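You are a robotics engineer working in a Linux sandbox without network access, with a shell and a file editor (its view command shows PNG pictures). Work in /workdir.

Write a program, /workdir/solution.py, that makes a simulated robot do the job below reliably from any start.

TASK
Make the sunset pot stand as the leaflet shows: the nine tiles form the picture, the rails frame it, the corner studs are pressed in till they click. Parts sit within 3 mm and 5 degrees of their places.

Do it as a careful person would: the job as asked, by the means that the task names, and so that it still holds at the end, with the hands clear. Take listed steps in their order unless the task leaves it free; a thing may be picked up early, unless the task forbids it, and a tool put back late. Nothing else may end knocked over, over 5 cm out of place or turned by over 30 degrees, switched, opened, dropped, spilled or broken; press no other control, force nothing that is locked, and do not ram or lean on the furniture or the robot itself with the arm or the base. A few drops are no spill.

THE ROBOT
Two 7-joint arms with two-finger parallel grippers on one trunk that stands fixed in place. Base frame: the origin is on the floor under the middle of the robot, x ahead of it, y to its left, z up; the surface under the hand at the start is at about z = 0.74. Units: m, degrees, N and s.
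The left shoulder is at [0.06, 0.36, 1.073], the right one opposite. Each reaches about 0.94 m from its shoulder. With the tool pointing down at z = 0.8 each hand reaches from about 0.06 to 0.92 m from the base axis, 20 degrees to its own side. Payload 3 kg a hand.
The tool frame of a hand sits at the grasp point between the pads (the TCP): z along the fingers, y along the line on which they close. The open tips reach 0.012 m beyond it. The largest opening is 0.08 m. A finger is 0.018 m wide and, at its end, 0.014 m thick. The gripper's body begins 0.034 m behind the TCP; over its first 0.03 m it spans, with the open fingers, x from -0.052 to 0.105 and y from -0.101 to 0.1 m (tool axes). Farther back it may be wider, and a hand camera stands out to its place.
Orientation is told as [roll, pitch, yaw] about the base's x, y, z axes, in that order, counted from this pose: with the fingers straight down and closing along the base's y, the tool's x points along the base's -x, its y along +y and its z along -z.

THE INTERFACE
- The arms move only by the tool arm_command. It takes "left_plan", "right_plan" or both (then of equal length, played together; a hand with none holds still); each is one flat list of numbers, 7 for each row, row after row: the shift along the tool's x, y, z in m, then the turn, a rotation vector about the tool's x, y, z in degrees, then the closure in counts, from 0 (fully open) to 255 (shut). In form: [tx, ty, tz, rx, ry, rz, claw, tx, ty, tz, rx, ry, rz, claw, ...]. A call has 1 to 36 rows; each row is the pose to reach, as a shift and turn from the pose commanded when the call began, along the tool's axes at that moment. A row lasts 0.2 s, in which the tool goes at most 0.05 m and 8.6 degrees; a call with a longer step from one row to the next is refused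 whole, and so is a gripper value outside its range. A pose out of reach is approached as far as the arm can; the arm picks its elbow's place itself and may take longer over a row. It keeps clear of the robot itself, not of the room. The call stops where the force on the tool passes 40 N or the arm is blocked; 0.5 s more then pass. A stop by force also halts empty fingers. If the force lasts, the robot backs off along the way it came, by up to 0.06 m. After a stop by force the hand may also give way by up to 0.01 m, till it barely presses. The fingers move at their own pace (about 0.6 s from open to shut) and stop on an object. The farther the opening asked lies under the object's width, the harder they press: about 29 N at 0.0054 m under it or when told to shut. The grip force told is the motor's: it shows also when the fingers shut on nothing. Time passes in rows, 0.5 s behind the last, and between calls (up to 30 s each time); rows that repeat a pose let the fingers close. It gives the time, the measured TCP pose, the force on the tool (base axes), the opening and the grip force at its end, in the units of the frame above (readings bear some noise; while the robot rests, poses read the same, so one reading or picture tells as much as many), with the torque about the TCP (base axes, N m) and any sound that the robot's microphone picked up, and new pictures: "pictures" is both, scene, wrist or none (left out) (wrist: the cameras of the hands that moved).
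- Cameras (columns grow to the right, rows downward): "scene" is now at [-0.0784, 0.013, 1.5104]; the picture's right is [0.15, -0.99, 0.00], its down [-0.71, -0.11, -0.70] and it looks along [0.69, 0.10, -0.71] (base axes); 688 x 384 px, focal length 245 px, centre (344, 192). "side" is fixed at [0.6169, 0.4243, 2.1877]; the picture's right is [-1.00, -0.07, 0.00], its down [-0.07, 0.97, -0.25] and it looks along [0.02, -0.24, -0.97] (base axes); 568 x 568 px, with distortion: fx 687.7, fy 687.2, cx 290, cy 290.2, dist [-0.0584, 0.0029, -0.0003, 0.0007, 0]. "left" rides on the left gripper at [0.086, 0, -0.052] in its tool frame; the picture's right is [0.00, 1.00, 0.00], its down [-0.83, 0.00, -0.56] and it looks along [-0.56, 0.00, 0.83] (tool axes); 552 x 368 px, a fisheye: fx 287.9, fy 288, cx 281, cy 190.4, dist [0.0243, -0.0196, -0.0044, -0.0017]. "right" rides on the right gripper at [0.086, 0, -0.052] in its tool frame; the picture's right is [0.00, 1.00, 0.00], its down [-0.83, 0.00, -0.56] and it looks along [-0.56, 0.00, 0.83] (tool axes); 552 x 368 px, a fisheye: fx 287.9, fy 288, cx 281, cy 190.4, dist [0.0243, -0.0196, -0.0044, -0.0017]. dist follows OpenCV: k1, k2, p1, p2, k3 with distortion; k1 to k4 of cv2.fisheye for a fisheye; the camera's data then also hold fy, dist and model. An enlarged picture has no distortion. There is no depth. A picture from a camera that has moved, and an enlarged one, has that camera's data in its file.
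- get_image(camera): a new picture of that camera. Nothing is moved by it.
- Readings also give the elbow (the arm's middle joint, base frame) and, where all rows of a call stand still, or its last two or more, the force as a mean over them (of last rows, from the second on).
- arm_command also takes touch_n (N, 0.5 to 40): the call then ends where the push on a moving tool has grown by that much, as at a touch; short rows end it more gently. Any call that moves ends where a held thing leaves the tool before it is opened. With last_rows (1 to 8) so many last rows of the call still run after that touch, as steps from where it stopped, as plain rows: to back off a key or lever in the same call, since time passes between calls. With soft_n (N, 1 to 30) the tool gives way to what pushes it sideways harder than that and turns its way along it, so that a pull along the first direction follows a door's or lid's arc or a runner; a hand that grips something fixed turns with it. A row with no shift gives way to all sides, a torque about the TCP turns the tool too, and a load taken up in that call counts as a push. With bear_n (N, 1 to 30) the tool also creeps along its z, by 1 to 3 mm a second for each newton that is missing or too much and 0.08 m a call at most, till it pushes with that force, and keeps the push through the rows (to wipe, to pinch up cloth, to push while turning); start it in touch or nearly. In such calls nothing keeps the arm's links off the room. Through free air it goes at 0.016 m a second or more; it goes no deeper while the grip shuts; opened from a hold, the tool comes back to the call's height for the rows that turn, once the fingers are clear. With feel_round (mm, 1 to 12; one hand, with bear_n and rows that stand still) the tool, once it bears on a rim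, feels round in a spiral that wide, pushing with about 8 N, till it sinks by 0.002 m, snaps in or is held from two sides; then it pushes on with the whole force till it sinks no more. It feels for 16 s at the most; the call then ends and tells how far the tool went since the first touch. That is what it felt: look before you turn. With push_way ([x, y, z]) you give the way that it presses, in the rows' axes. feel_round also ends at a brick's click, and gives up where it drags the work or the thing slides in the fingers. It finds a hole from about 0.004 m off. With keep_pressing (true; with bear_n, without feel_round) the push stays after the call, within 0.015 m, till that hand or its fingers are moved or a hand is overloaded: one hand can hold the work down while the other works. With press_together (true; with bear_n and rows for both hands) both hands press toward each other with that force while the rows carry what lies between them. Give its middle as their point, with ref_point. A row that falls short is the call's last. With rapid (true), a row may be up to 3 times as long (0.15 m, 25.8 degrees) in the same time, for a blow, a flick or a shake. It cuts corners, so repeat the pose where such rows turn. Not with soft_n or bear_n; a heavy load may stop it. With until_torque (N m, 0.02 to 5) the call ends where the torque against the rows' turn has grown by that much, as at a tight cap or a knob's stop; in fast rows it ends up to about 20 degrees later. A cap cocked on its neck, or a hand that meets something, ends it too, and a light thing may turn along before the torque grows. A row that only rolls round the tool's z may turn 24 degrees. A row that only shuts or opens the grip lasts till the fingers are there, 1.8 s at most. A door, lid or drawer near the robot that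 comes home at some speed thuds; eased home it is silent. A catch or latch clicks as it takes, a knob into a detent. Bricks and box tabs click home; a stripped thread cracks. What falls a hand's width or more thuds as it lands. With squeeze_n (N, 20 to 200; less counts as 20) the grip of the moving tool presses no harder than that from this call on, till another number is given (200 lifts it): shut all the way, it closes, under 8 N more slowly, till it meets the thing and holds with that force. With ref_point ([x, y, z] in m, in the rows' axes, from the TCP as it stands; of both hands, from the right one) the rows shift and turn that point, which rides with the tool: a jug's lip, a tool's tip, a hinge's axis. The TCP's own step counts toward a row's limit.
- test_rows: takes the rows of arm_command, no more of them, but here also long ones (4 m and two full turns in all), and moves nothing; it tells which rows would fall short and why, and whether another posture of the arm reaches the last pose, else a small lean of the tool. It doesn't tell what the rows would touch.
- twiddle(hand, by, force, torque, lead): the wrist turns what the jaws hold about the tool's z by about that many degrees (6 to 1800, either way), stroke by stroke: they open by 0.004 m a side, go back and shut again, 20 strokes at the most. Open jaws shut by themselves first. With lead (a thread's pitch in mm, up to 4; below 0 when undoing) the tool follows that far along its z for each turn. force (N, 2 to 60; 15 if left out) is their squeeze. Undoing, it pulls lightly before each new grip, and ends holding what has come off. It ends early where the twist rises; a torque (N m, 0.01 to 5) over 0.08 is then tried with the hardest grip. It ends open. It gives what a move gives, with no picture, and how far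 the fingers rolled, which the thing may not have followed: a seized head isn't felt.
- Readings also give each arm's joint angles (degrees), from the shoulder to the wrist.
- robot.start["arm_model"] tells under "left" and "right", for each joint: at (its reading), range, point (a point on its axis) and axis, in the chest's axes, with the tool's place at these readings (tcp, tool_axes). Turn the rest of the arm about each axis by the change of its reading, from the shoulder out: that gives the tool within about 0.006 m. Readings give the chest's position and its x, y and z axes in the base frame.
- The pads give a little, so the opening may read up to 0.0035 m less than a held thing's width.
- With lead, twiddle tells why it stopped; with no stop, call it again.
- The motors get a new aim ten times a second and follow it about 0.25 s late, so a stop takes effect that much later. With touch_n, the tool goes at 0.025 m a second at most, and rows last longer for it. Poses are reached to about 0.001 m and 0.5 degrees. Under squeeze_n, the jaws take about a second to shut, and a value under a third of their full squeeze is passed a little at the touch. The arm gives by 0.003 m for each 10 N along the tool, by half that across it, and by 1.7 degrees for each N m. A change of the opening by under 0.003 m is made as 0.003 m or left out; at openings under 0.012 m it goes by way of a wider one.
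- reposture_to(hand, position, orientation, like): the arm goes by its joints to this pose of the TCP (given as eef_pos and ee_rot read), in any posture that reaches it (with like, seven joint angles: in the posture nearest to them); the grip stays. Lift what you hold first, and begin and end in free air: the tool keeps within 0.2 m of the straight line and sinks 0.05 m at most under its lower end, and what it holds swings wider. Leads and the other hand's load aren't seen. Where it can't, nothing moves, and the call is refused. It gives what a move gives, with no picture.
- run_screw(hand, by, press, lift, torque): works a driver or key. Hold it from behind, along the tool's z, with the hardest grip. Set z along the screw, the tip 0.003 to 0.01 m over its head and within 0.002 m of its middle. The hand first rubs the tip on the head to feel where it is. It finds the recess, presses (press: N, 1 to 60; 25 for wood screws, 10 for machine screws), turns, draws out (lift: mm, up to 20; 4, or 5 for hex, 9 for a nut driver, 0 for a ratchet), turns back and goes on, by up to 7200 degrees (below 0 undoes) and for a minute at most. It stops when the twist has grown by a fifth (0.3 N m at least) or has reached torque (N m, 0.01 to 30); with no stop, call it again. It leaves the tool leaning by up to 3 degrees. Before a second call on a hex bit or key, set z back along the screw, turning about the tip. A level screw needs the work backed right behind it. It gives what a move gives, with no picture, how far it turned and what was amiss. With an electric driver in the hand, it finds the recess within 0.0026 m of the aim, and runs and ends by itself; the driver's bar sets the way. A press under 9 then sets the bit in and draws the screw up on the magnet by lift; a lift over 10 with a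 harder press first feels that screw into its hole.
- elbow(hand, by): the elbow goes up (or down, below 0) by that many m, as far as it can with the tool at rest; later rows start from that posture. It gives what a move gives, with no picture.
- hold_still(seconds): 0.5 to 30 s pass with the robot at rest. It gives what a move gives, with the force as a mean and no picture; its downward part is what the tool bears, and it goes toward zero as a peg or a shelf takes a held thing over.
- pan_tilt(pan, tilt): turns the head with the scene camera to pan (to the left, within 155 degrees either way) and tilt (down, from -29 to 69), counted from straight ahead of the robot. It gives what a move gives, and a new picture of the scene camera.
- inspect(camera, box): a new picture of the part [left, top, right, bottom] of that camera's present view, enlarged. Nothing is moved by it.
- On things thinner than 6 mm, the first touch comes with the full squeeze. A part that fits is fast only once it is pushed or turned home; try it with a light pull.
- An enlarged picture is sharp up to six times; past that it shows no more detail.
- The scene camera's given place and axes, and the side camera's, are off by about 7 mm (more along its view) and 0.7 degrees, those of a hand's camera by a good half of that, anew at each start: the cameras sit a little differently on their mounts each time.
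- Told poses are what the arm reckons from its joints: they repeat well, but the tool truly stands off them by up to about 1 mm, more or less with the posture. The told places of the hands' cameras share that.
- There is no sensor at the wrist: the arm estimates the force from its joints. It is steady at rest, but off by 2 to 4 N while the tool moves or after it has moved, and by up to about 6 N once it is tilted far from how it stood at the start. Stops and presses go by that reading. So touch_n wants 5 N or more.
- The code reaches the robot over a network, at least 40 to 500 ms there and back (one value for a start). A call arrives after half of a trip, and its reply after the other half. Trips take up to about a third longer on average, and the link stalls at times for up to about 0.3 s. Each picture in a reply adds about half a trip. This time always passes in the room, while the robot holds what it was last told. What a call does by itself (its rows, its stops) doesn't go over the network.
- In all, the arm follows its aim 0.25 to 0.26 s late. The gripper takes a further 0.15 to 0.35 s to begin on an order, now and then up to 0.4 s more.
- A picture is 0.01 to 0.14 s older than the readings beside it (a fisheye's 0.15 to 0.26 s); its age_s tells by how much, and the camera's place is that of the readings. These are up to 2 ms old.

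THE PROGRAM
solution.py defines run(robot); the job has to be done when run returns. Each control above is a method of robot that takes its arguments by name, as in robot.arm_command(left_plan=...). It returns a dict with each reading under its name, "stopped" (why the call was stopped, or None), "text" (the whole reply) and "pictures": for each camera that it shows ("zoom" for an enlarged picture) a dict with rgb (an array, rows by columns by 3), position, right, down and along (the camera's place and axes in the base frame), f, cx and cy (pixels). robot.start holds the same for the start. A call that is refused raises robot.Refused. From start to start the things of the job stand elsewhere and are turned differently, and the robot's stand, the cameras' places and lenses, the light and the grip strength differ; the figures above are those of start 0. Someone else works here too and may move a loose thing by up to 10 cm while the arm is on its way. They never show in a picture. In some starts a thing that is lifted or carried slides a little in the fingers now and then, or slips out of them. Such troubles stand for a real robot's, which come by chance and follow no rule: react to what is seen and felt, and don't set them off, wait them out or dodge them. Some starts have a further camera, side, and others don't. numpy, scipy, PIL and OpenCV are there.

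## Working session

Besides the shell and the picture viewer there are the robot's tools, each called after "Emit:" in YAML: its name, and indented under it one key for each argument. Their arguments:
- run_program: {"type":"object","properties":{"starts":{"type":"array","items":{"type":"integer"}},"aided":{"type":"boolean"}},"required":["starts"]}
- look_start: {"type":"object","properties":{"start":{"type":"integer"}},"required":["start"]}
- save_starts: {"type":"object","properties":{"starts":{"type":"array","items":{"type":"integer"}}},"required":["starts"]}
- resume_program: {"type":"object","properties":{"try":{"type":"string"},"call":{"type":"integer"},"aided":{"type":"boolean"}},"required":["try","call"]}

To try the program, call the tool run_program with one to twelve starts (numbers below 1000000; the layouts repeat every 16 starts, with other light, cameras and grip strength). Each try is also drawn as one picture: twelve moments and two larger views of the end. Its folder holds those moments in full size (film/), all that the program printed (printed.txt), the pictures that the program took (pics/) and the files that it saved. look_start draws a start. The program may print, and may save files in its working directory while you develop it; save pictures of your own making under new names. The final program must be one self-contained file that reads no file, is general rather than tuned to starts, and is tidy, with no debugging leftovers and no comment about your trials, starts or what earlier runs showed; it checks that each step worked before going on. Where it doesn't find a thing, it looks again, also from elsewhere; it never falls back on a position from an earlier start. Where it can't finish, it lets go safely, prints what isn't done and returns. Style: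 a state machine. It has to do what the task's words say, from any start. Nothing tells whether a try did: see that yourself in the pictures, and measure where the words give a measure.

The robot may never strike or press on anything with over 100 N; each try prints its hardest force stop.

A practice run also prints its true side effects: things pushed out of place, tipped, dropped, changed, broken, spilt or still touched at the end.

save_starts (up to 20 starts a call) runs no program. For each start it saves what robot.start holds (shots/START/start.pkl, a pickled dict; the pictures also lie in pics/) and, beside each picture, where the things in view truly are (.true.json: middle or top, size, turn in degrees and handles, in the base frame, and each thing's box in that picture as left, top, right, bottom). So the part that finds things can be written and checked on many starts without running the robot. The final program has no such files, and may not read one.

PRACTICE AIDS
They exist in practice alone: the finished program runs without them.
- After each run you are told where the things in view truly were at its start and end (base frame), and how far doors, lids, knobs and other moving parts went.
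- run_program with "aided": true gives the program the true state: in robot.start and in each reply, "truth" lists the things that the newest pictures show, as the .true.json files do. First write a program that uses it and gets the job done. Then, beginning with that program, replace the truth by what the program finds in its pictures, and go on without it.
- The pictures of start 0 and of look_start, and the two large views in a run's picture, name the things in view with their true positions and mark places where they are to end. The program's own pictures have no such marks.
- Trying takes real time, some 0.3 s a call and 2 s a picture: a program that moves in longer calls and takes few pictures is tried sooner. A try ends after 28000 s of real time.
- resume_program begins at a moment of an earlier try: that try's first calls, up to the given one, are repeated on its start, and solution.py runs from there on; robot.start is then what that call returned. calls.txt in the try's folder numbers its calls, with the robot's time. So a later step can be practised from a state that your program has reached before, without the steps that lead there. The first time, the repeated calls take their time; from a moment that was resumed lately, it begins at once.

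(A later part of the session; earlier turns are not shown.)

```bash
cd /workdir && cat src/40_finding* src/50_bench*
```

```text
# --------------------------------------------------------------------------
# Finding the things in pictures
# --------------------------------------------------------------------------

class TopView:
    """A view redrawn as seen from straight above, for things at the height z."""

    def __init__(self, view, z, x_range, y_range, cell):
        x, y = np.meshgrid(np.arange(*x_range, cell), np.arange(*y_range, cell), indexing="ij")
        self.cell, self.points = cell, np.dstack([x, y, np.full_like(x, z)])
        pixels = view.project(self.points)
        self.seen = view.holds(pixels, 1)
        self.seen &= ~hidden(view.blockers, view.eye, self.points.reshape(-1, 3)).reshape(x.shape)
        blur = 0.3 * cell * view.f / norm(self.points.mean((0, 1)) - view.eye)
        self.colour = view.sample(pixels, cv2.GaussianBlur(view.image, (0, 0), max(blur, 0.3))) + 1

    def inside(self, pose, half):
        return (abs(to_local(pose, self.points)[..., :2]) < half).all(-1)

    @cached_property
    def saturation(self):
        return np.ptp(self.colour, axis=2) / self.colour.max(2)

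    def tint(self, board):
        """Brightness, redness and blueness, all as logarithms against the board's own colour."""
        own = self.colour[self.inside(board, BOARD_HALF) & self.seen]
        pale = own[(own[:, 2] > 0.65 * own[:, 0]) & (own[:, 2] < own[:, 0])]
        red, green, blue = np.log(self.colour / (np.median(pale, 0) if len(pale) > 50 else (225, 210, 180))).T
        return green.T, (red - green).T, (blue - green).T

    def stamp(self, half_length, half_width, yaw=0.0, size=None):
        """A filter that averages over a turned rectangle."""
        reach = int((size or np.hypot(half_length, half_width)) / self.cell) + 1
        x, y = np.mgrid[-reach:reach + 1, -reach:reach + 1] * self.cell
        local = abs(to_local(level(0, 0, 0, yaw), np.dstack([x, y, 0 * x])))
        kernel = ((local[..., 0] < half_length) & (local[..., 1] < half_width)).astype(np.float32)
        return kernel / kernel.sum()


def peaks(score, least, radius, most):
    score, found = score.astype(np.float32), []
    while len(found) < most and score.max() > least:
        row, column = np.unravel_index(score.argmax(), score.shape)
        found.append((row, column))
        score = cv2.circle(np.ascontiguousarray(score), (int(column), int(row)), int(radius), least, -1)
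    return found


def outlines(mask):
    found = cv2.findContours(mask.astype(np.uint8), cv2.RETR_EXTERNAL, cv2.CHAIN_APPROX_NONE)[0]
    return sorted(found, key=cv2.contourArea, reverse=True)


def opened(mask, size):
    kernel = cv2.getStructuringElement(cv2.MORPH_ELLIPSE, (size, size))
    return cv2.morphologyEx(mask.astype(np.uint8), cv2.MORPH_OPEN, kernel)


def four_corners(outline):
    """Top left, top right, bottom right and bottom left corner of a four-sided outline."""
    points = outline[:, 0].astype(float)
    rough = [points[np.argmax(points @ way)] for way in ((-1, -1), (1, -1), (1, 1), (-1, 1))]
    sides = []
    for a, b in zip(rough, rough[1:] + rough[:1]):
        outward = unit(b - a)[::-1] * (1, -1)
        near = points[norm(points - (a + b) / 2, axis=1) < 0.33 * norm(b - a)].astype(np.float32)
        dx, dy, x, y = cv2.fitLine(near, cv2.DIST_HUBER, 0, 0.01, 0.01).ravel()
        x, y = (x, y) + 0.5 * outward
        sides.append(np.cross((x, y, 1), (x + dx, y + dy, 1)))
    corners = np.array([np.cross(sides[k - 1], sides[k]) for k in range(4)])
    return corners[:, :2] / corners[:, 2:]


def spot_empty_base(view):
    """A rough pose of the bare base: the one large square of warm wood colour."""
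    z = TABLE_Z + BOARD_THICK + BASE_HEIGHT
    top = TopView(view, z, (0.5, 1.0), (-0.6, 0.7), 0.002)
    red, green, blue = np.moveaxis(top.colour, -1, 0)
    wood = top.seen & (blue < 0.62 * red) & (green < 0.88 * red) & (green > 0.55 * red) & (blue < green)
    wood = cv2.morphologyEx(wood.astype(np.uint8), cv2.MORPH_CLOSE, np.ones((3, 3)))
    for outline in outlines(opened(wood, 41)):
        (column, row), size, angle = cv2.minAreaRect(outline)
        if all(abs(side * top.cell - 2 * BASE_HALF) < 0.04 for side in size):
            return level(*top.points[round(row), round(column)], wrap(-angle, 90))
    return None


def spot_board(view, base):
    """A rough pose of the board: the large oblong of wood that the base stands on."""
    x, y, z = base[:3, 3] - (0, 0, BASE_HEIGHT)
    top = TopView(view, z, (x - 0.35, x + 0.25), (y - 0.7, y + 0.7), 0.004)
    red, green, blue = np.moveaxis(top.colour, -1, 0)
    wood = np.float32(top.seen & (blue < 0.92 * red) & (green < red))
    inner, outer = (cv2.filter2D(wood, -1, top.stamp(*BOARD_HALF + margin)) for margin in (0, 0.03))
    return level(*top.points[peaks(inner - 0.6 * outer, -1, 1, 1)[0]])


def spot_rim(view, board):
    """A rough pose of the base, whatever lies on it: a square frame of warm wood colour."""
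    x, y, z = board[:3, 3] + (0, 0, BASE_HEIGHT - 0.003)
    top = TopView(view, z, (x - 0.28, x + 0.28), (y - 0.4, y + 0.4), 0.002)
    light, red, blue = top.tint(board)
    wood, dark = np.float32(top.seen & (blue < -0.15) & (red > 0.08)), np.float32(top.seen & (light < -0.25) & (red > 0))
    yaws, scores = np.arange(-44, 45, 2), []
    for yaw in yaws:
        inner, outer, beyond = (np.float32(top.stamp(half, half, yaw, 0.17) > 0) for half in (0.094, 0.104, 0.114))
        scores.append(cv2.filter2D(wood + dark, -1, 2 * outer - inner - beyond, borderType=cv2.BORDER_CONSTANT))
    which, *at = np.unravel_index(np.argmax(scores), np.shape(scores))
    return along_sight(view, level(*top.points[tuple(at)], yaws[which]), board[2, 3] + BASE_HEIGHT)


def spot_table(view, board):
    """The table top round the board: the grey-green area, as a box."""
    top = TopView(view, TABLE_Z, (0.4, 1.1), (-0.8, 1.0), 0.004)
    light, red, blue = top.tint(board)
    green = (red < -0.1) & (red > -0.35) & (blue > 0.06) & (blue < 0.35) & (light > -0.8)
    area = outlines(opened(top.seen & green | top.inside(board, BOARD_HALF + 0.015), 5))[0][:, 0]
    rim = to_local(board, top.points[area[:, 1], area[:, 0]])
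    low, high = np.percentile(rim, (2, 98), axis=0)
    return Box.spanning((low[0], 0.5), (low[1], high[1]), (-BOARD_THICK - 0.04, -BOARD_THICK)).at(board)


class Leaflet:
    """Where the leaflet stands, and the nine tile faces in its view from above."""
    FACE = 24

    def __init__(self, wall, picture):
        self.wall = wall
        n = self.FACE
        self.faces = [picture[r * n:(r + 1) * n, c * n:(c + 1) * n] for r in range(3) for c in range(3)]

    @classmethod
    def read(cls, view):
        darkest, lightest = view.image.min(2), view.image.max(2)
        paper = np.percentile(darkest, 93)
        sheets = outlines(opened((darkest > 0.86 * paper) & (darkest > 0.86 * lightest), 3))
        if not sheets:
            return None
        sheet = cv2.fillConvexPoly(np.zeros(darkest.shape, np.uint8), cv2.convexHull(sheets[0]), 1)
        corners = four_corners(outlines(sheet)[0])
        drawings = [outline for outline in outlines(opened((sheet > 0) & (darkest < 0.6 * paper), 3))
                    if 0.02 < cv2.contourArea(outline) / sheet.sum() < 0.2]
        if len(drawings) < 3:
            return None
        last = min(drawings, key=lambda outline: norm(outline[:, 0].mean(0) - corners[2]))
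        size = 6 * cls.FACE
        frame = size * (0.5 + np.array([(-1, -1), (1, -1), (1, 1), (-1, 1)]) * BASE_HALF / BED_HALF / 2) - 0.5
        warp = cv2.getPerspectiveTransform(np.float32(four_corners(last)), np.float32(frame))
        picture = cv2.warpPerspective(view.image, warp, (size, size))
        picture = cv2.resize(picture, None, fx=0.5, fy=0.5, interpolation=cv2.INTER_AREA)
        if np.mean(picture.min(2) < 0.6 * picture.max(2)) < 0.5:
            return None
        right, left = view.on_level(corners[2:], TABLE_Z)
        foot = level(*(left + right) / 2, np.degrees(np.arctan2(*(left - right)[1::-1])) - 90)
        half = norm(left - right) / 2
        wall = Box.spanning((0, 0.1), (-half, half), (-0.01, 0.3)).at(foot @ rigid(turn=(0, LEAFLET_LEAN, 0)))
        return cls(wall, picture)

    def likeness(self, view, pose):
        """How well the tile at this pose matches each face (rows) at each quarter turn (columns)."""
        ticks = (0.5 - (np.arange(2 * self.FACE) + 0.5) / (2 * self.FACE)) * TILE_PITCH
        x, y = np.meshgrid(ticks, ticks, indexing="ij")
        points = to_world(pose, np.dstack([x, y, np.full_like(x, TILE_THICK / 2)]))
        pixels = view.project(points)
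        seen = view.holds(pixels, 0) & ~hidden(view.blockers, view.eye, points.reshape(-1, 3)).reshape(x.shape)
        seen = seen[::2, ::2][2:-2, 2:-2]
        if seen.mean() < 0.6:
            return np.zeros((9, 4))
        face = traits(cv2.resize(view.sample(pixels), None, fx=0.5, fy=0.5, interpolation=cv2.INTER_AREA), seen)
        return np.array([[face @ traits(np.rot90(drawn, k), seen) for k in range(4)] for drawn in self.faces])


def traits(face, seen):
    """A unit vector of a face's colours, of their layout and of its fine detail, whatever the light."""
    face = np.ascontiguousarray(face[2:-2, 2:-2])
    smooth = cv2.GaussianBlur(face, (0, 0), 0.7)
    detail = (smooth - cv2.GaussianBlur(face, (0, 0), 2.5))[seen]
    smooth = smooth[seen]
    kinds = smooth - smooth.mean(), smooth - smooth.mean(0), detail
    return unit(np.concatenate([unit(kind.ravel()) for kind in kinds]))


def spot_tiles(top, free, faces):
    """Rough poses of tiles: places where a disc looks like the middle of one of the faces."""
    if not faces:
        return []
    radius = int(0.021 / top.cell)
    rows, columns = np.nonzero(np.hypot(*np.mgrid[-radius:radius + 1, -radius:radius + 1]) <= radius)
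    offsets = (np.c_[rows, columns, 0 * rows] - (radius, radius, 0))[(rows + columns) % 2 == 0]
    yaws = np.arange(0, 360, 10)
    patterns = []
    for face, yaw in product(faces, yaws):
        at = np.float32((0.5 - to_local(level(0, 0, 0, yaw), offsets * top.cell) / TILE_PITCH) * len(face) - 0.5)
        patterns.append(cv2.remap(face, at[None, :, 1], at[None, :, 0], cv2.INTER_LINEAR)[0])

    def describe(discs):
        whole, layout = discs - discs.mean((1, 2), keepdims=True), discs - discs.mean(1, keepdims=True)
        return unit(np.hstack([unit(kind.reshape(len(discs), -1)) for kind in (whole, layout)]))

    vivid = cv2.blur(top.saturation, (radius, radius)) > 0.27
    usable = cv2.erode(np.uint8(top.seen), np.ones((2 * radius + 3,) * 2), borderValue=0) > 0
    rows, columns = np.nonzero(vivid & usable & free)
    score, best = np.zeros(top.seen.shape), np.zeros(top.seen.shape, int)
    patterns = describe(np.array(patterns)).T
    for start in range(0, len(rows), 2000):
        r, c = rows[start:start + 2000], columns[start:start + 2000]
        match = describe(top.colour[r[:, None] + offsets[:, 0], c[:, None] + offsets[:, 1]]) @ patterns
        score[r, c], best[r, c] = match.max(1), match.argmax(1)
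    return [level(*top.points[at] - (0, 0, TILE_THICK / 2), yaws[best[at] % len(yaws)])
            for at in peaks(score, 0.7, 0.04 / top.cell, 12)]


def centred_on_paint(top, pose):
    """The pose moved to the middle of the strongly coloured patch that it lies in."""
    painted = top.points[top.seen & ((top.saturation > 0.36) | (top.colour.max(2) < 70))]
    for _ in range(5):
        patch = painted[norm(painted - pose[:3, 3], axis=1) < 0.04]
        if len(patch):
            pose = shifted(pose, (patch.mean(0) - pose[:3, 3]) * (1, 1, 0))
    return pose


def spot_rails(top, free, board):
    """Rough poses of rails: bars of dark brown."""
    light, red, blue = top.tint(board)
    brown = np.float32(top.seen & free & (light < -0.5) & (red > 0.08) & (light + red < -0.3) & (blue > -0.19))
    yaws, found = np.arange(0, 180, 4), []
    while len(found) < 5 and brown.sum() * top.cell ** 2 > 0.0012:
        cover = np.array([cv2.filter2D(brown, -1, top.stamp(RAIL_HALF_LENGTH + 0.004, RAIL_HALF + 0.002, yaw),
                                       borderType=cv2.BORDER_CONSTANT) for yaw in yaws])
        which, *at = np.unravel_index(cover.argmax(), cover.shape)
        if cover.max() < 0.55:
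            break
        found.append(level(*top.points[tuple(at)], yaws[which]))
        brown[top.inside(found[-1], (RAIL_HALF_LENGTH + 0.01, RAIL_HALF + 0.01))] = 0
    return found


def whiteness(top, board):
    """From 0 to 1: as colourless as a stud, and lighter than the table."""
    light, red, blue = top.tint(board)
    return (np.clip((blue - 0.04) / 0.04, 0, 1) * np.clip((0.3 - blue) / 0.05, 0, 1) * (red < 0.05)
            * np.clip((light + 0.2 + 4 * np.minimum(red + 0.085, 0.06)) / 0.1, 0, 1) * top.seen)


def spot_studs(top, free, board):
    """Rough poses of studs: small white spots."""
    white = np.float32(whiteness(top, board) * free)
    inner, outer = (cv2.filter2D(white, -1, top.stamp(half, half)) for half in (0.012, 0.035))
    return [level(*top.points[at]) for at in peaks((inner - outer) * free, 0.25, 0.026 / top.cell, 8)]


# --------------------------------------------------------------------------
# What lies where on the bench
# --------------------------------------------------------------------------

def resting(shape, pose, z):
    """The pose moved up or down till the shape stands on the height z."""
    return raised(pose, z - to_world(pose, shape.corners)[:, 2].min())


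def along_sight(view, pose, z):
    """The pose moved along its line of sight till its middle is at the height z."""
    ray = pose[:3, 3] - view.eye
    return shifted(pose, ray * (z - pose[2, 3]) / ray[2])


class Bench:
    def __init__(self, table, board, leaflet, base):
        self.table, self.board, self.leaflet, self.base = table, board, leaflet, base
        self.loose = []
        self.built = {}   # place -> the part there, posed in the base's frame

    @property
    def board_z(self):
        return self.board[2, 3]

    def built_parts(self):
        return [part.at(self.base) for part in self.built.values()]

    def open_places(self):
        return [place for place in PLACES if place not in self.built]

    def missing(self):
        """The kinds of which a part is unaccounted for."""
        known = [part.kind for part in [*self.loose, *self.built.values()]]
        return [kind for kind in KINDS if known.count(kind) < kind.count]

    def sort_out(self):
        """Count a tile as built once it lies in its place, and a tile or a rail as loose once it does not."""
        for place, part in list(self.built.items()):
            if part.kind is not STUDS and not place.filled_by(part.pose):
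                self.loose.append(self.built.pop(place).at(self.base))
        for part, place in self.placed_tiles().items():
            self.build_in(place, part)

    def placed_tiles(self):
        return {part: place for place, part in product(self.open_places(), self.loose)
                if part.kind is TILES and place.takes(part) and place.filled_by(inverse(self.base) @ part.pose)}

    def build_in(self, place, part):
        self.loose.remove(part)
        self.built[place] = replace(part, pose=place.seat(inverse(self.base) @ part.pose))

    def room_outside(self, place):
        """From how far outside its place a part can be brought in."""
        outer = [box for other, part in self.built.items() if other.rank[0] > place.rank[0] for box in part.boxes]
        return 0.0035 if separation(place.kind.shape.at(place.pose), outer) > 0.004 else 0.0

    def ground(self):
        return [self.table, self.leaflet.wall] + BOARD.at(self.board)

    def stand(self):
        return BASE.at(self.base) + [box for part in self.built_parts() for box in part.boxes]

    def solids(self, without=None):
        return self.ground() + self.stand() + [box for part in self.loose if part is not without for box in part.boxes]

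    def skyline(self):
        """The height of the tallest thing on the table, the leaflet aside."""
        return max(box.corners()[:, 2].max() for box in self.solids() if box is not self.leaflet.wall)

    def screens(self, without=None):
        """The solids, made a little smaller, so that they hide only what is surely behind them."""
        return [box.grown(-0.001) for box in self.solids(without)]

    def heights(self, points):
        """The height of the table, the board or the stand under these points."""
        heights = np.full(len(points), self.board_z - BOARD_THICK)
        for box in BOARD.at(self.board) + self.stand():
            over = (abs(to_local(box.pose, points)[:, :2]) < box.half[:2]).all(1)
            heights[over] = np.maximum(heights[over], box.pose[2, 3] + box.half[2])
        return heights

    def at_rest(self, shape, pose):
        """How a tile or a rail lies if it is laid down here: flat, or leaning on an edge."""
        flat = level(*pose[:3, 3], yaw_of(pose))
        half = shape.corners.max(0)
        underside = to_world(flat, list(product(*(np.linspace(-h, h, int(h / 0.0015)) for h in half[:2]), [0])))
        levers = np.c_[underside[:, :2] - flat[:2, 3], np.ones(len(underside))]
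        *slope, z = linprog((0, 0, 1), -levers, -self.heights(underside), bounds=(None, None)).x
        up = unit(np.array([-slope[0], -slope[1], 1]))
        lean = unit(np.cross((0, 0, 1), up)) * np.degrees(np.arccos(min(up[2], 1)))
        return nudged(flat, (0, 0, z + half[2] * up[2] - flat[2, 3]), lean)

    def ways_to_lie(self, view, shape, rough):
        """The poses at rest that would appear about where the rough pose does."""
        seats = [level(*(self.base @ place.pose)[:3, 3], yaw_of(rough))
                 for place in self.open_places() if place.kind.shape is shape]
        starts = product((0, -0.008, 0.014, 0.024), ((0, 0), (0.005, 0), (-0.005, 0), (0, 0.005), (0, -0.005)))
        rests = [self.at_rest(shape, shifted(along_sight(view, rough, rough[2, 3] + rise), (*off, 0)))
                 for rise, off in starts]
        ways = []
        for pose in seats + rests:
            seen = along_sight(view, rough, pose[2, 3])
            if apart(pose, seen)[0] < 0.009:
                pose[:3, 3] = seen[:3, 3]
                if not any(np.all(np.less(apart(pose, other), (0.004, 4))) for other in ways):
                    ways.append(pose)
        return ways

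    def settled(self, view, shape, pose):
        """The pose moved along its line of sight till the shape touches what it lies on."""
        supports = [self.table] + BOARD.at(self.board) + self.stand()
        moves = (along_sight(view, pose, pose[2, 3] + rise) for rise in np.arange(0.006, -0.007, -0.0005))
        return next((moved for moved in moves if separation(shape.at(moved), supports) < 0), pose)

    def fit_lying(self, view, shape, rough, yaw):
        """Fits of a tile or a rail near a rough pose: lying as it should, or else leaning on something unknown."""
        others = [box.grown(-0.003) for box in self.ground() + self.stand()]
        fits = [fit_shape([view], shape, pose, freedom(0.003, yaw, 0, 1.5 * (tilt_of(pose) > 1)), others)
                for pose in self.ways_to_lie(view, shape, rough)]
        if max((fit.share for fit in fits), default=0) < 0.6:
            fits.append(fit_shape([view], shape, rough, freedom(0.003, yaw, 0.002, yaw), others))
        return [replace(fit, pose=self.settled(view, shape, fit.pose)) if tilt_of(fit.pose) > 1 else fit for fit in fits]

    def tile_near(self, view, top, rough):
        found, centred = [], centred_on_paint(top, rough)
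        for start in (rough, centred, centred @ level(0, 0, 0, 25), centred @ level(0, 0, 0, -25)):
            for fit in self.fit_lying(view, TILE, start, 8):
                likeness = self.leaflet.likeness(view, fit.pose)
                second, first = np.sort(likeness.ravel())[-2:]
                face, turns = np.unravel_index(likeness.argmax(), likeness.shape)
                if fit.share > 0.5 and first > 0.55 and first - second > 0.04:
                    found.append(Part(TILES, fit.pose @ level(0, 0, 0, 90 * turns), int(face), first + fit.merit))
            if found and best_of(found).quality > 1.6:
                break
        return best_of(found)

    def rail_near(self, view, rough):
        return best_of(Part(RAILS, fit.pose, quality=fit.merit)
                       for fit in self.fit_lying(view, RAIL, rough, 2.5) if fit.passes(0.5))

    def stud_near(self, view, top, rough):
        """The stud near a rough pose: on its stem, on its side or on its cap."""
        spot = along_sight(view, rough, top.points[0, 0, 2])[:3, 3]
        white = whiteness(top, self.board) * (norm(top.points - spot, axis=2) < 0.03)
        others = [box.grown(-0.002) for box in self.ground() + self.stand()]
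        around = 0.008 * np.array([(1, 1, 0), (1, -1, 0), (-1, 1, 0), (-1, -1, 0)])
        floors = self.board_z + np.array([0, -BOARD_THICK, BASE_HEIGHT + TILE_THICK])

        def overlap(pose):
            outline = np.zeros(white.shape, np.uint8)
            for box in STUD.at(pose):
                cells = (view.on_level(view.project(box.grown(-0.001).corners()), spot[2]) - top.points[0, 0]) / top.cell
                cv2.fillConvexPoly(outline, cv2.convexHull(np.int32(np.rint(cells[:, 1::-1]))), 1)
            return (outline * white).sum() / max(np.maximum(outline * top.seen, white).sum(), 1)

        def attempts(tilt, period, doubt):
            for yaw, z in product(range(0, period, 30), floors):
                pose = level(*spot, yaw) @ rigid(turn=(0, tilt, 0))
                pose = along_sight(view, pose, resting(STUD, pose, z)[2, 3])
                if (abs(self.heights(pose[:3, 3] + around) - z) < 0.003).any():
                    fit = fit_shape([view], STUD, pose, freedom(0.004, 10), others)
                    sunk = separation(STUD.at(fit.pose), others) < -0.001
                    borne = self.heights(fit.pose[:3, 3] + around / 4).max() > z - 0.003
                    quality = (fit.share + fit.merit + overlap(fit.pose)) / 2 - doubt - 0.15 * (sunk or not borne)
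                    yield Part(STUDS, fit.pose, quality=quality)

        found = *attempts(0, 90, 0), *attempts(STUD_LEAN, 360, 0.06), *attempts(180, 90, 0.12)
        return best_of(part for part in found if part.quality > 0.7)

    def sightings(self, view, kinds, hints):
        """The parts of these kinds that the view shows whole. Hints are further rough poses to try."""
        low, high = self.table.corners().min(0), self.table.corners().max(0)
        top = TopView(view, self.board_z + TILE_THICK, (low[0] - 0.04, min(high[0], 1.05)),
                      (low[1] - 0.04, min(high[1] + 0.04, 0.8)), 0.002)
        behind = hidden([self.leaflet.wall.grown(0.012)], view.eye, top.points.reshape(-1, 3)).reshape(top.seen.shape)
        free = (self.table.distance(top.points) < 0.03) & ~behind
        free &= ~hidden([box for part in self.built_parts() if part.kind is RAILS for box in part.boxes],
                        view.eye, top.points.reshape(-1, 3)).reshape(free.shape)
        faces = [face for k, face in enumerate(self.leaflet.faces) if k not in [place.face for place in self.built]]
        for kind in kinds:
            if kind is TILES:
                parts = [self.tile_near(view, top, rough) for rough in (*spot_tiles(top, free, faces), *hints)]
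            elif kind is RAILS:
                parts = [self.rail_near(view, rough) for rough in (*spot_rails(top, free, self.board), *hints)]
            else:
                parts = [self.stud_near(view, top, rough) for rough in (*spot_studs(top, free, self.board), *hints)]
            for part in filter(None, parts):
                built = [other for other in self.built_parts() if (other.kind, other.face) == (kind, part.face)]
                twin = any(apart(along_sight(view, part.pose, other.middle[2]), other.pose)[0] < 0.012 for other in built)
                if view.holds(view.project(part.surroundings(0))).all() and not twin:
                    yield part

    def take_stock(self, views, kinds, hints=()):
        """Renew the list of loose parts. One that is not seen is kept unless another sighting takes its place."""
        built = self.built_parts()
        seen = [part for view in views for part in self.sightings(view, kinds, hints)]
        seen.sort(key=lambda part: -part.quality)
        self.loose = [part for part in distinct(built + seen + self.loose) if part not in built]

    def shows(self, view, part):
        """False if the view shows another face, or another turn of it, where this tile is thought to be."""
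        if part.kind is not TILES:
            return True
        likeness = self.leaflet.likeness(view, part.pose)
        return likeness[part.face, 0] > likeness.max() - 0.08 or likeness.max() < 0.6

    def on_stand(self, part):
        return (abs(to_local(self.base, part.middle)[:2]) < BASE_HALF).all()

    def follow_part(self, view, part):
        """Measure a loose part anew. Tells whether it was found."""
        narrow = freedom(0.002, 2.5) if self.on_stand(part) else freedom(0.002, 2.5, 0.001, 1)
        fit = best_fit(view, part.kind.shape, part.pose, (narrow, freedom(0.005, 6, 0.002, 5)), self.screens(part))
        found = fit.passes(0.55) and self.shows(view, replace(part, pose=fit.pose))
        if found:
            part.pose = fit.pose
        return found

    def follow_base(self, view, guess=None):
        """Measure the base anew, by its own edges and those of the parts built in. Tells whether it was found."""
        stand = reduce(lambda shape, part: shape.joined(part.kind.shape, part.pose), self.built.values(), BASE)
        covers = [box.grown(0.001) for part in self.loose for box in part.boxes]
        freedoms = freedom(0.0015, 0.6, 0.0006), freedom(0.005, 2, 0.0006)
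        fit = best_fit(view, stand, self.base if guess is None else guess, freedoms, covers)
        if fit.passes(0.55):
            for part in filter(self.on_stand, self.loose):
                part.pose = fit.pose @ inverse(self.base) @ part.pose
            self.base = fit.pose
        return fit.passes(0.55)

    def follow_built(self, view, place):
        """Measure the part that was built in at this place. Tells whether it was found."""
        view, part = view.within(self.base), self.built[place]
        covers = [box.at(inverse(self.base)) for other in self.loose for box in other.boxes]
        covers += [box.grown(-0.0005) for other in self.built.values() if other is not part for box in other.boxes]
        fit = best_fit(view, part.kind.shape, place.seat(part.pose), (freedom(0.0007, 0.7), freedom(0.003, 3)), covers)
        found = fit.passes(0.58) and self.shows(view, replace(part, pose=fit.pose))
        if found:
            part.pose = fit.pose
        return found

    def doubtful(self, view, places):
        """Those of the places at which the view does not show the part lying as it should."""
        return [place for place in places if not (self.follow_built(view, place) and place.filled_by(self.built[place].pose))]


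def best_of(parts):
    return max(parts, key=lambda part: part.quality, default=None)


def distinct(parts):
    """The first sighting of each part, and no more parts than the kit has."""
    kept = []
    for part in parts:
        peers = [other for other in kept if other.kind is part.kind]
        twice = part.kind is TILES and any(other.face == part.face for other in peers)
        inside = separation(part.boxes, [box for other in kept for box in other.boxes]) < -0.005
        if not twice and not inside and len(peers) < part.kind.count:
            kept.append(part)
    return kept
```

```bash
cd /workdir && cat src/60_arms* src/65_cal*
```

```text
# --------------------------------------------------------------------------
# The robot: its cameras and its arms
# --------------------------------------------------------------------------

class Trouble(Exception):
    """A step did not go as planned."""


class Link:
    """The robot's controls, with the newest readings."""

    def __init__(self, robot):
        self.robot, self.readings = robot, dict(robot.start)
        self.clicked = False   # during the last call

    def call(self, control, **arguments):
        try:
            reply = getattr(self.robot, control)(**arguments)
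        except self.robot.Refused as refusal:
            raise Trouble(f"{control} was refused: {refusal}") from refusal
        self.readings.update(reply)
        self.clicked = any(sound in str(reply.get("heard")) for sound in ("snap", "click"))
        return reply


class Camera:
    def __init__(self, link, name):
        self.link, self.name = link, name
        self.whole = link.call("get_image", camera=name)["pictures"][name]
        self.mount = np.eye(4)   # where the camera truly sits, from where it is told to

    def enlarge(self, box):
        return self.link.call("inspect", camera=self.name, box=[float(side) for side in box])["pictures"]["zoom"]

    def frame(self, told, points):
        """The part of the whole picture that holds these points."""
        local = to_local(told @ self.mount, points)
        flat = np.clip(local[:, :2] / np.maximum(local[:, 2:], 0.01), -0.8, 0.8)
        if self.whole.get("model") == "fisheye":
            flat = unit(flat) * np.arctan(norm(flat, axis=1, keepdims=True))
        pixels = flat * self.whole["f"] + (self.whole["cx"], self.whole["cy"])
        size = np.array(self.whole["rgb"].shape[1::-1])
        return [*np.clip(pixels.min(0), 0, size - 20), *np.clip(pixels.max(0), 20, size)]


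class Head(Camera):
    def __init__(self, link):
        super().__init__(link, "scene")

    def aim(self, pan, tilt):
        self.whole = self.link.call("pan_tilt", pan=pan, tilt=tilt)["pictures"]["scene"]
        return View(self.whole, self.mount)

    def look(self, points):
        return View(self.enlarge(self.frame(told_pose(self.whole), points)), self.mount)


class Arm:
    UPPER_ARM, FOREARM, WRIST_OFFSET, WRIST_LENGTH = 0.3266, 0.3928, 0.088, 0.207
    MOST_STRETCH, FULL_STRETCH, MOST_ROLL, LEAST_BEND = 0.7145, 0.718, 150.0, -15.0
    ROW_SHIFT, ROW_TURN, ROWS = 0.045, 8.0, 20
    ELBOW_UP = [-18, -24, 0, 155, 0, 50, -18]   # joint angles at rest

    def __init__(self, link, name, side):
        self.link, self.name, self.side = link, name, side
        self.camera = Camera(link, name)
        self.shoulder = np.array([0.06, 0.36 * side, 1.073])
        self.rest = tool_pose((0.42, 0.48 * side, 1.0))
        self.skew = np.zeros(3)   # how the tool truly leans, from how it is told to
        self.opening = WIDEST_GAP
        self.load = None   # the part in the hand, posed in the tool's frame

    def reading(self, name):
        return self.link.readings[f"{self.name}_{name}"]

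    @property
    def pose(self):
        turn = Rotation.from_euler("xyz", self.reading("ee_rot"), degrees=True).as_rotvec(degrees=True)
        return nudged(rigid(self.reading("eef_pos"), turn) @ DOWN, 0, self.skew)

    @property
    def gap(self):
        return self.reading("finger_gap")

    @property
    def swivel(self):
        """How far the elbow has wandered from the upright plane through the shoulder and the wrist."""
        reach = to_world(self.pose, (0, 0, -self.WRIST_LENGTH)) - self.shoulder
        return abs((self.reading("elbow") - self.shoulder) @ unit(np.cross(reach, (0, 0, 1))))

    def boxes(self, tool):
        return hand_boxes(tool, self.opening) + [box.at(tool) for box in (self.load.boxes if self.load else [])]

    def look(self, points):
        view = View(self.camera.enlarge(self.camera.frame(self.pose @ LENS, points)))
        tool = nudged(view.told @ inverse(LENS), 0, self.skew)
        tool[:3, 3] = self.reading("eef_pos")
        view.pose = tool @ LENS @ self.camera.mount
        view.blockers = [box.grown(0.001).at(tool) for box in fingers(self.gap)]
        return view

    def middle_yaw(self, position):
        """The tool's yaw at which the last joint is in the middle of its range."""
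        ahead, left = position[:2] - self.shoulder[:2]
        return np.degrees(np.arctan2(left, ahead)) - 45 * self.side

    def posture(self, tool):
        """The wrist's distance from the shoulder, its bend, and its roll from the middle of its range."""
        axis = tool[:3, 2]
        wrist = tool[:3, 3] - self.WRIST_LENGTH * axis - self.shoulder
        wrist -= self.WRIST_OFFSET * unit(wrist - (wrist @ axis) * axis)
        stretch = norm(wrist)
        fold = np.arccos(min((self.FOREARM ** 2 + stretch ** 2 - self.UPPER_ARM ** 2) / (2 * self.FOREARM * stretch), 1))
        forearm_dip = np.degrees(fold - np.arcsin(wrist[2] / stretch)) + 12
        tool_dip = np.degrees(np.arctan2(-axis[2], axis[:2] @ unit(wrist[:2])))
        yaw = yaw_of(rigid(turn=(*-lean_of(tool), 0)) @ tool @ DOWN)
        return stretch, tool_dip - forearm_dip, wrap(yaw - self.middle_yaw(wrist + self.shoulder))

    def strain(self, tool):
        """How near this pose is to the arm's limits: 0 well within them, infinite beyond."""
        stretch, bend, roll = self.posture(tool)
        slack = np.array([(self.MOST_STRETCH - stretch) / 0.01, (bend - self.LEAST_BEND) / 25,
                          (self.MOST_ROLL - abs(roll)) / 20])
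        return np.maximum(1 - slack, 0).sum() if slack.min() >= 0 else np.inf

    def rows(self, poses):
        start, claw = inverse(self.pose), round(255 * np.clip(1 - self.opening / WIDEST_GAP, 0, 1))
        steps = [start @ pose for pose in poses]
        return {f"{self.name}_plan": [float(value) for step in steps for value in (*step[:3, 3], *turn_of(step), claw)]}

    def move(self, *targets, pace=1.0, touch=None):
        """Go straight through the targets. Tells whether a touch of this many newtons ended it early."""
        poses = []
        for start, end in zip((self.pose,) + targets, targets):
            count = int(max(np.divide(apart(start, end), (self.ROW_SHIFT * pace, self.ROW_TURN)))) + 1
            poses += [between(start, end, (k + 1) / count) for k in range(count)]
        poses.append(poses[-1])
        for first in range(0, len(poses), self.ROWS):
            options = {"touch_n": touch} if touch else {}
            stopped = self.link.call("arm_command", **self.rows(poses[first:first + self.ROWS]), **options)["stopped"]
            if self.load and not self.holds(self.load.kind.width):
                name, self.load = self.load.kind.name, None
                raise Trouble(f"the {name} left the fingers")
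            if stopped and touch:
                return True
            if stopped:
                raise Trouble(f"the {self.name} arm was stopped: {stopped}")
        distance, angle = apart(self.pose, targets[-1])
        if distance > 0.008 or angle > 4:
            raise Trouble(f"the {self.name} arm fell short")
        return False

    def settle(self, target, within):
        """Repeat a small move till the load is off by less than this along the tool's axes, or something resists."""
        points = self.load.surroundings(0) if self.load else np.zeros((1, 3))
        force = np.array(self.reading("force"))
        for _ in range(6):
            off = abs(to_world(inverse(target) @ self.pose, points) - points).max(0)
            if (off < within).all() or norm(self.reading("force") - force) > 3.5:
                break
            self.move(target)

    def raise_elbow(self):
        self.link.call("reposture_to", hand=self.name, position=self.rest[:3, 3].tolist(), orientation=[0, 0, 0],
                       like=self.ELBOW_UP)

    def press(self, force, *poses, **options):
        """Bear straight down with this force, through these poses. Tells whether something clicked."""
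        down = [float(value) for value in -self.pose[2, :3]]
        reply = self.link.call("arm_command", **self.rows([self.pose] * 4 + list(poses)), bear_n=force, push_way=down,
                               **options)
        DEBUG("press", self.reading("eef_pos"), self.reading("force"), reply.get("heard"))
        return self.link.clicked

    def withdraw(self):
        """Go up out of a press. The first step is long, since the arm's aim lies deep in what it pressed."""
        self.link.call("arm_command", **self.rows([raised(self.pose, height) for height in (0.016, 0.028, 0.04)]))

    def set_gap(self, gap):
        self.opening = gap
        self.link.call("arm_command", **self.rows([self.pose] * 2))

    def holds(self, width):
        return -0.004 < self.gap - width < 0.004

    def grip(self, width):
        """Shut on something this wide. Tells whether it is there."""
        self.set_gap(max(width - 0.008, 0))
        return self.holds(width)

    def route(self, target, floor=TABLE_Z + 0.08, wall=()):
        """Waypoints to the target: above the floor, clear of the wall, within reach and the wrist's range."""
        ends = []
        for tool in (self.pose, target):
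            middle = self.middle_yaw(tool[:3, 3])
            yaw = yaw_of(rigid(turn=(*-lean_of(tool), 0)) @ tool @ DOWN)
            ends.append([*tool[:3, 3], middle + wrap(yaw - middle), *lean_of(tool)])
        change = np.subtract(*ends)
        count = int(max(norm(change[:3]) / 0.04, norm(change[3:]) / 7)) + 2
        waypoints = []
        for x, y, z, yaw, *lean in np.linspace(*ends, count):
            tool = tool_pose((x, y, z), yaw, lean)
            tool = raised(tool, max(floor - min(box.corners()[:, 2].min() for box in self.boxes(tool)), 0))
            for _ in range(30 if 0 < len(waypoints) < count - 1 else 0):
                if self.posture(tool)[0] < self.MOST_STRETCH and separation(self.boxes(tool), wall) > 0.015:
                    break
                tool = shifted(tool, 0.005 * unit((self.shoulder - tool[:3, 3]) * (1, 1, 0)))
            waypoints.append(tool)
        return waypoints + [target]


# --------------------------------------------------------------------------
# Where the cameras truly sit
# --------------------------------------------------------------------------

def base_corners(base, margin=0.01):
    return block(BASE_HALF + margin, BASE_HALF + margin, -BASE_HEIGHT, 0.012).at(base).corners()


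def fit_bare_base(view, *guesses):
    """The bare base as a camera of unknown mount sees it."""
    fits = [fit_shape([view], BASE, guess, freedom(0.005, 0.8, 0.006, 0.6))
            for guess in (spot_empty_base(view), *guesses) if guess is not None]
    best = max(fits, key=lambda fit: fit.merit, default=None)
    if best is None or best.share < 0.55:
        raise Trouble("the base is not to be seen")
    return best.pose


def calibrate_hand(arm, base):
    """Find a hand camera's mount from three views of the base and of the fingers. Returns the base's pose."""
    arm.camera.mount, arm.skew = np.eye(4), np.zeros(3)
    sightings, finger_views = [], []
    for back, aside, height, yaw in ((0.09, 0.08, 0.18, 0), (0.04, 0.10, 0.16, -80), (0.07, 0.12, 0.18, -140)):
        arm.move(*arm.route(tool_pose(base[:3, 3] + (-back, aside * arm.side, height), yaw * arm.side)))
        view = arm.look(base_corners(base, 0.015))
        base = fit_bare_base(view, base)
        sightings.append((view.pose @ inverse(LENS), inverse(view.pose) @ base))
        if len(finger_views) < 2:
            view = arm.look(np.vstack([box.grown(0.008).at(arm.pose).corners() for box in fingers(arm.gap)[::2]]))
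            view.blockers = []
            finger_views.append(view)

    def unpack(values):
        mount, truth = rigid(values[:3] / 1000, values[3:6]), level(*base[:3, 3] + values[6:9] / 1000, values[9])
        return mount, truth, np.r_[values[10:], 0]

    def misfit(values, pads):
        mount, truth, skew = unpack(values)
        offs = [inverse(truth) @ nudged(tool, 0, skew) @ LENS @ mount @ seen for tool, seen in sightings]
        if pads is None:
            anchors = 600 * (truth[2, 3] - TABLE_Z - BOARD_THICK - BASE_HEIGHT), yaw_of(LENS @ mount @ inverse(LENS))
        else:
            anchors = *(8000 * (LENS @ mount @ pads)[:3, 3]), 3 * yaw_of(LENS @ mount @ pads)
        return np.concatenate([np.r_[1000 * off[:3, 3], 3 * turn_of(off)] for off in offs] + [anchors, skew])

    rough = least_squares(misfit, np.zeros(12), args=(None,))
    for view in finger_views:
        view.pose = LENS @ unpack(rough.x)[0]
    fit = fit_shape(finger_views, finger_marks(arm.gap), np.eye(4), freedom(0.0012, 0.5, 0.0012))
    fine = least_squares(misfit, rough.x, args=(inverse(finger_views[0].pose) @ fit.pose,))
    DEBUG("calibrated", arm.name, fit.share, fit.pose[:3, 3] * 1000, yaw_of(fit.pose), fine.x[:6], fine.x[9:], abs(fine.fun).max())
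    if fit.share < 0.5 or abs(fine.fun).max() > 1.5:
        raise Trouble(f"the views of the {arm.name} camera do not agree")
    arm.camera.mount, base, arm.skew = unpack(fine.x)
    return base


def calibrate_head(head, base):
    """Find the head camera's mount from its view of the base, whose pose is known."""
    head.mount = np.eye(4)
    view = head.look(base_corners(base, 0.035))
    head.mount = inverse(view.told) @ base @ inverse(fit_bare_base(view, base)) @ view.told
    distance, angle = apart(head.mount, np.eye(4))
    DEBUG("head", distance, angle)
    if distance > 0.04 or angle > 3.5:
        raise Trouble("the head camera does not see the base where the hands do")
```

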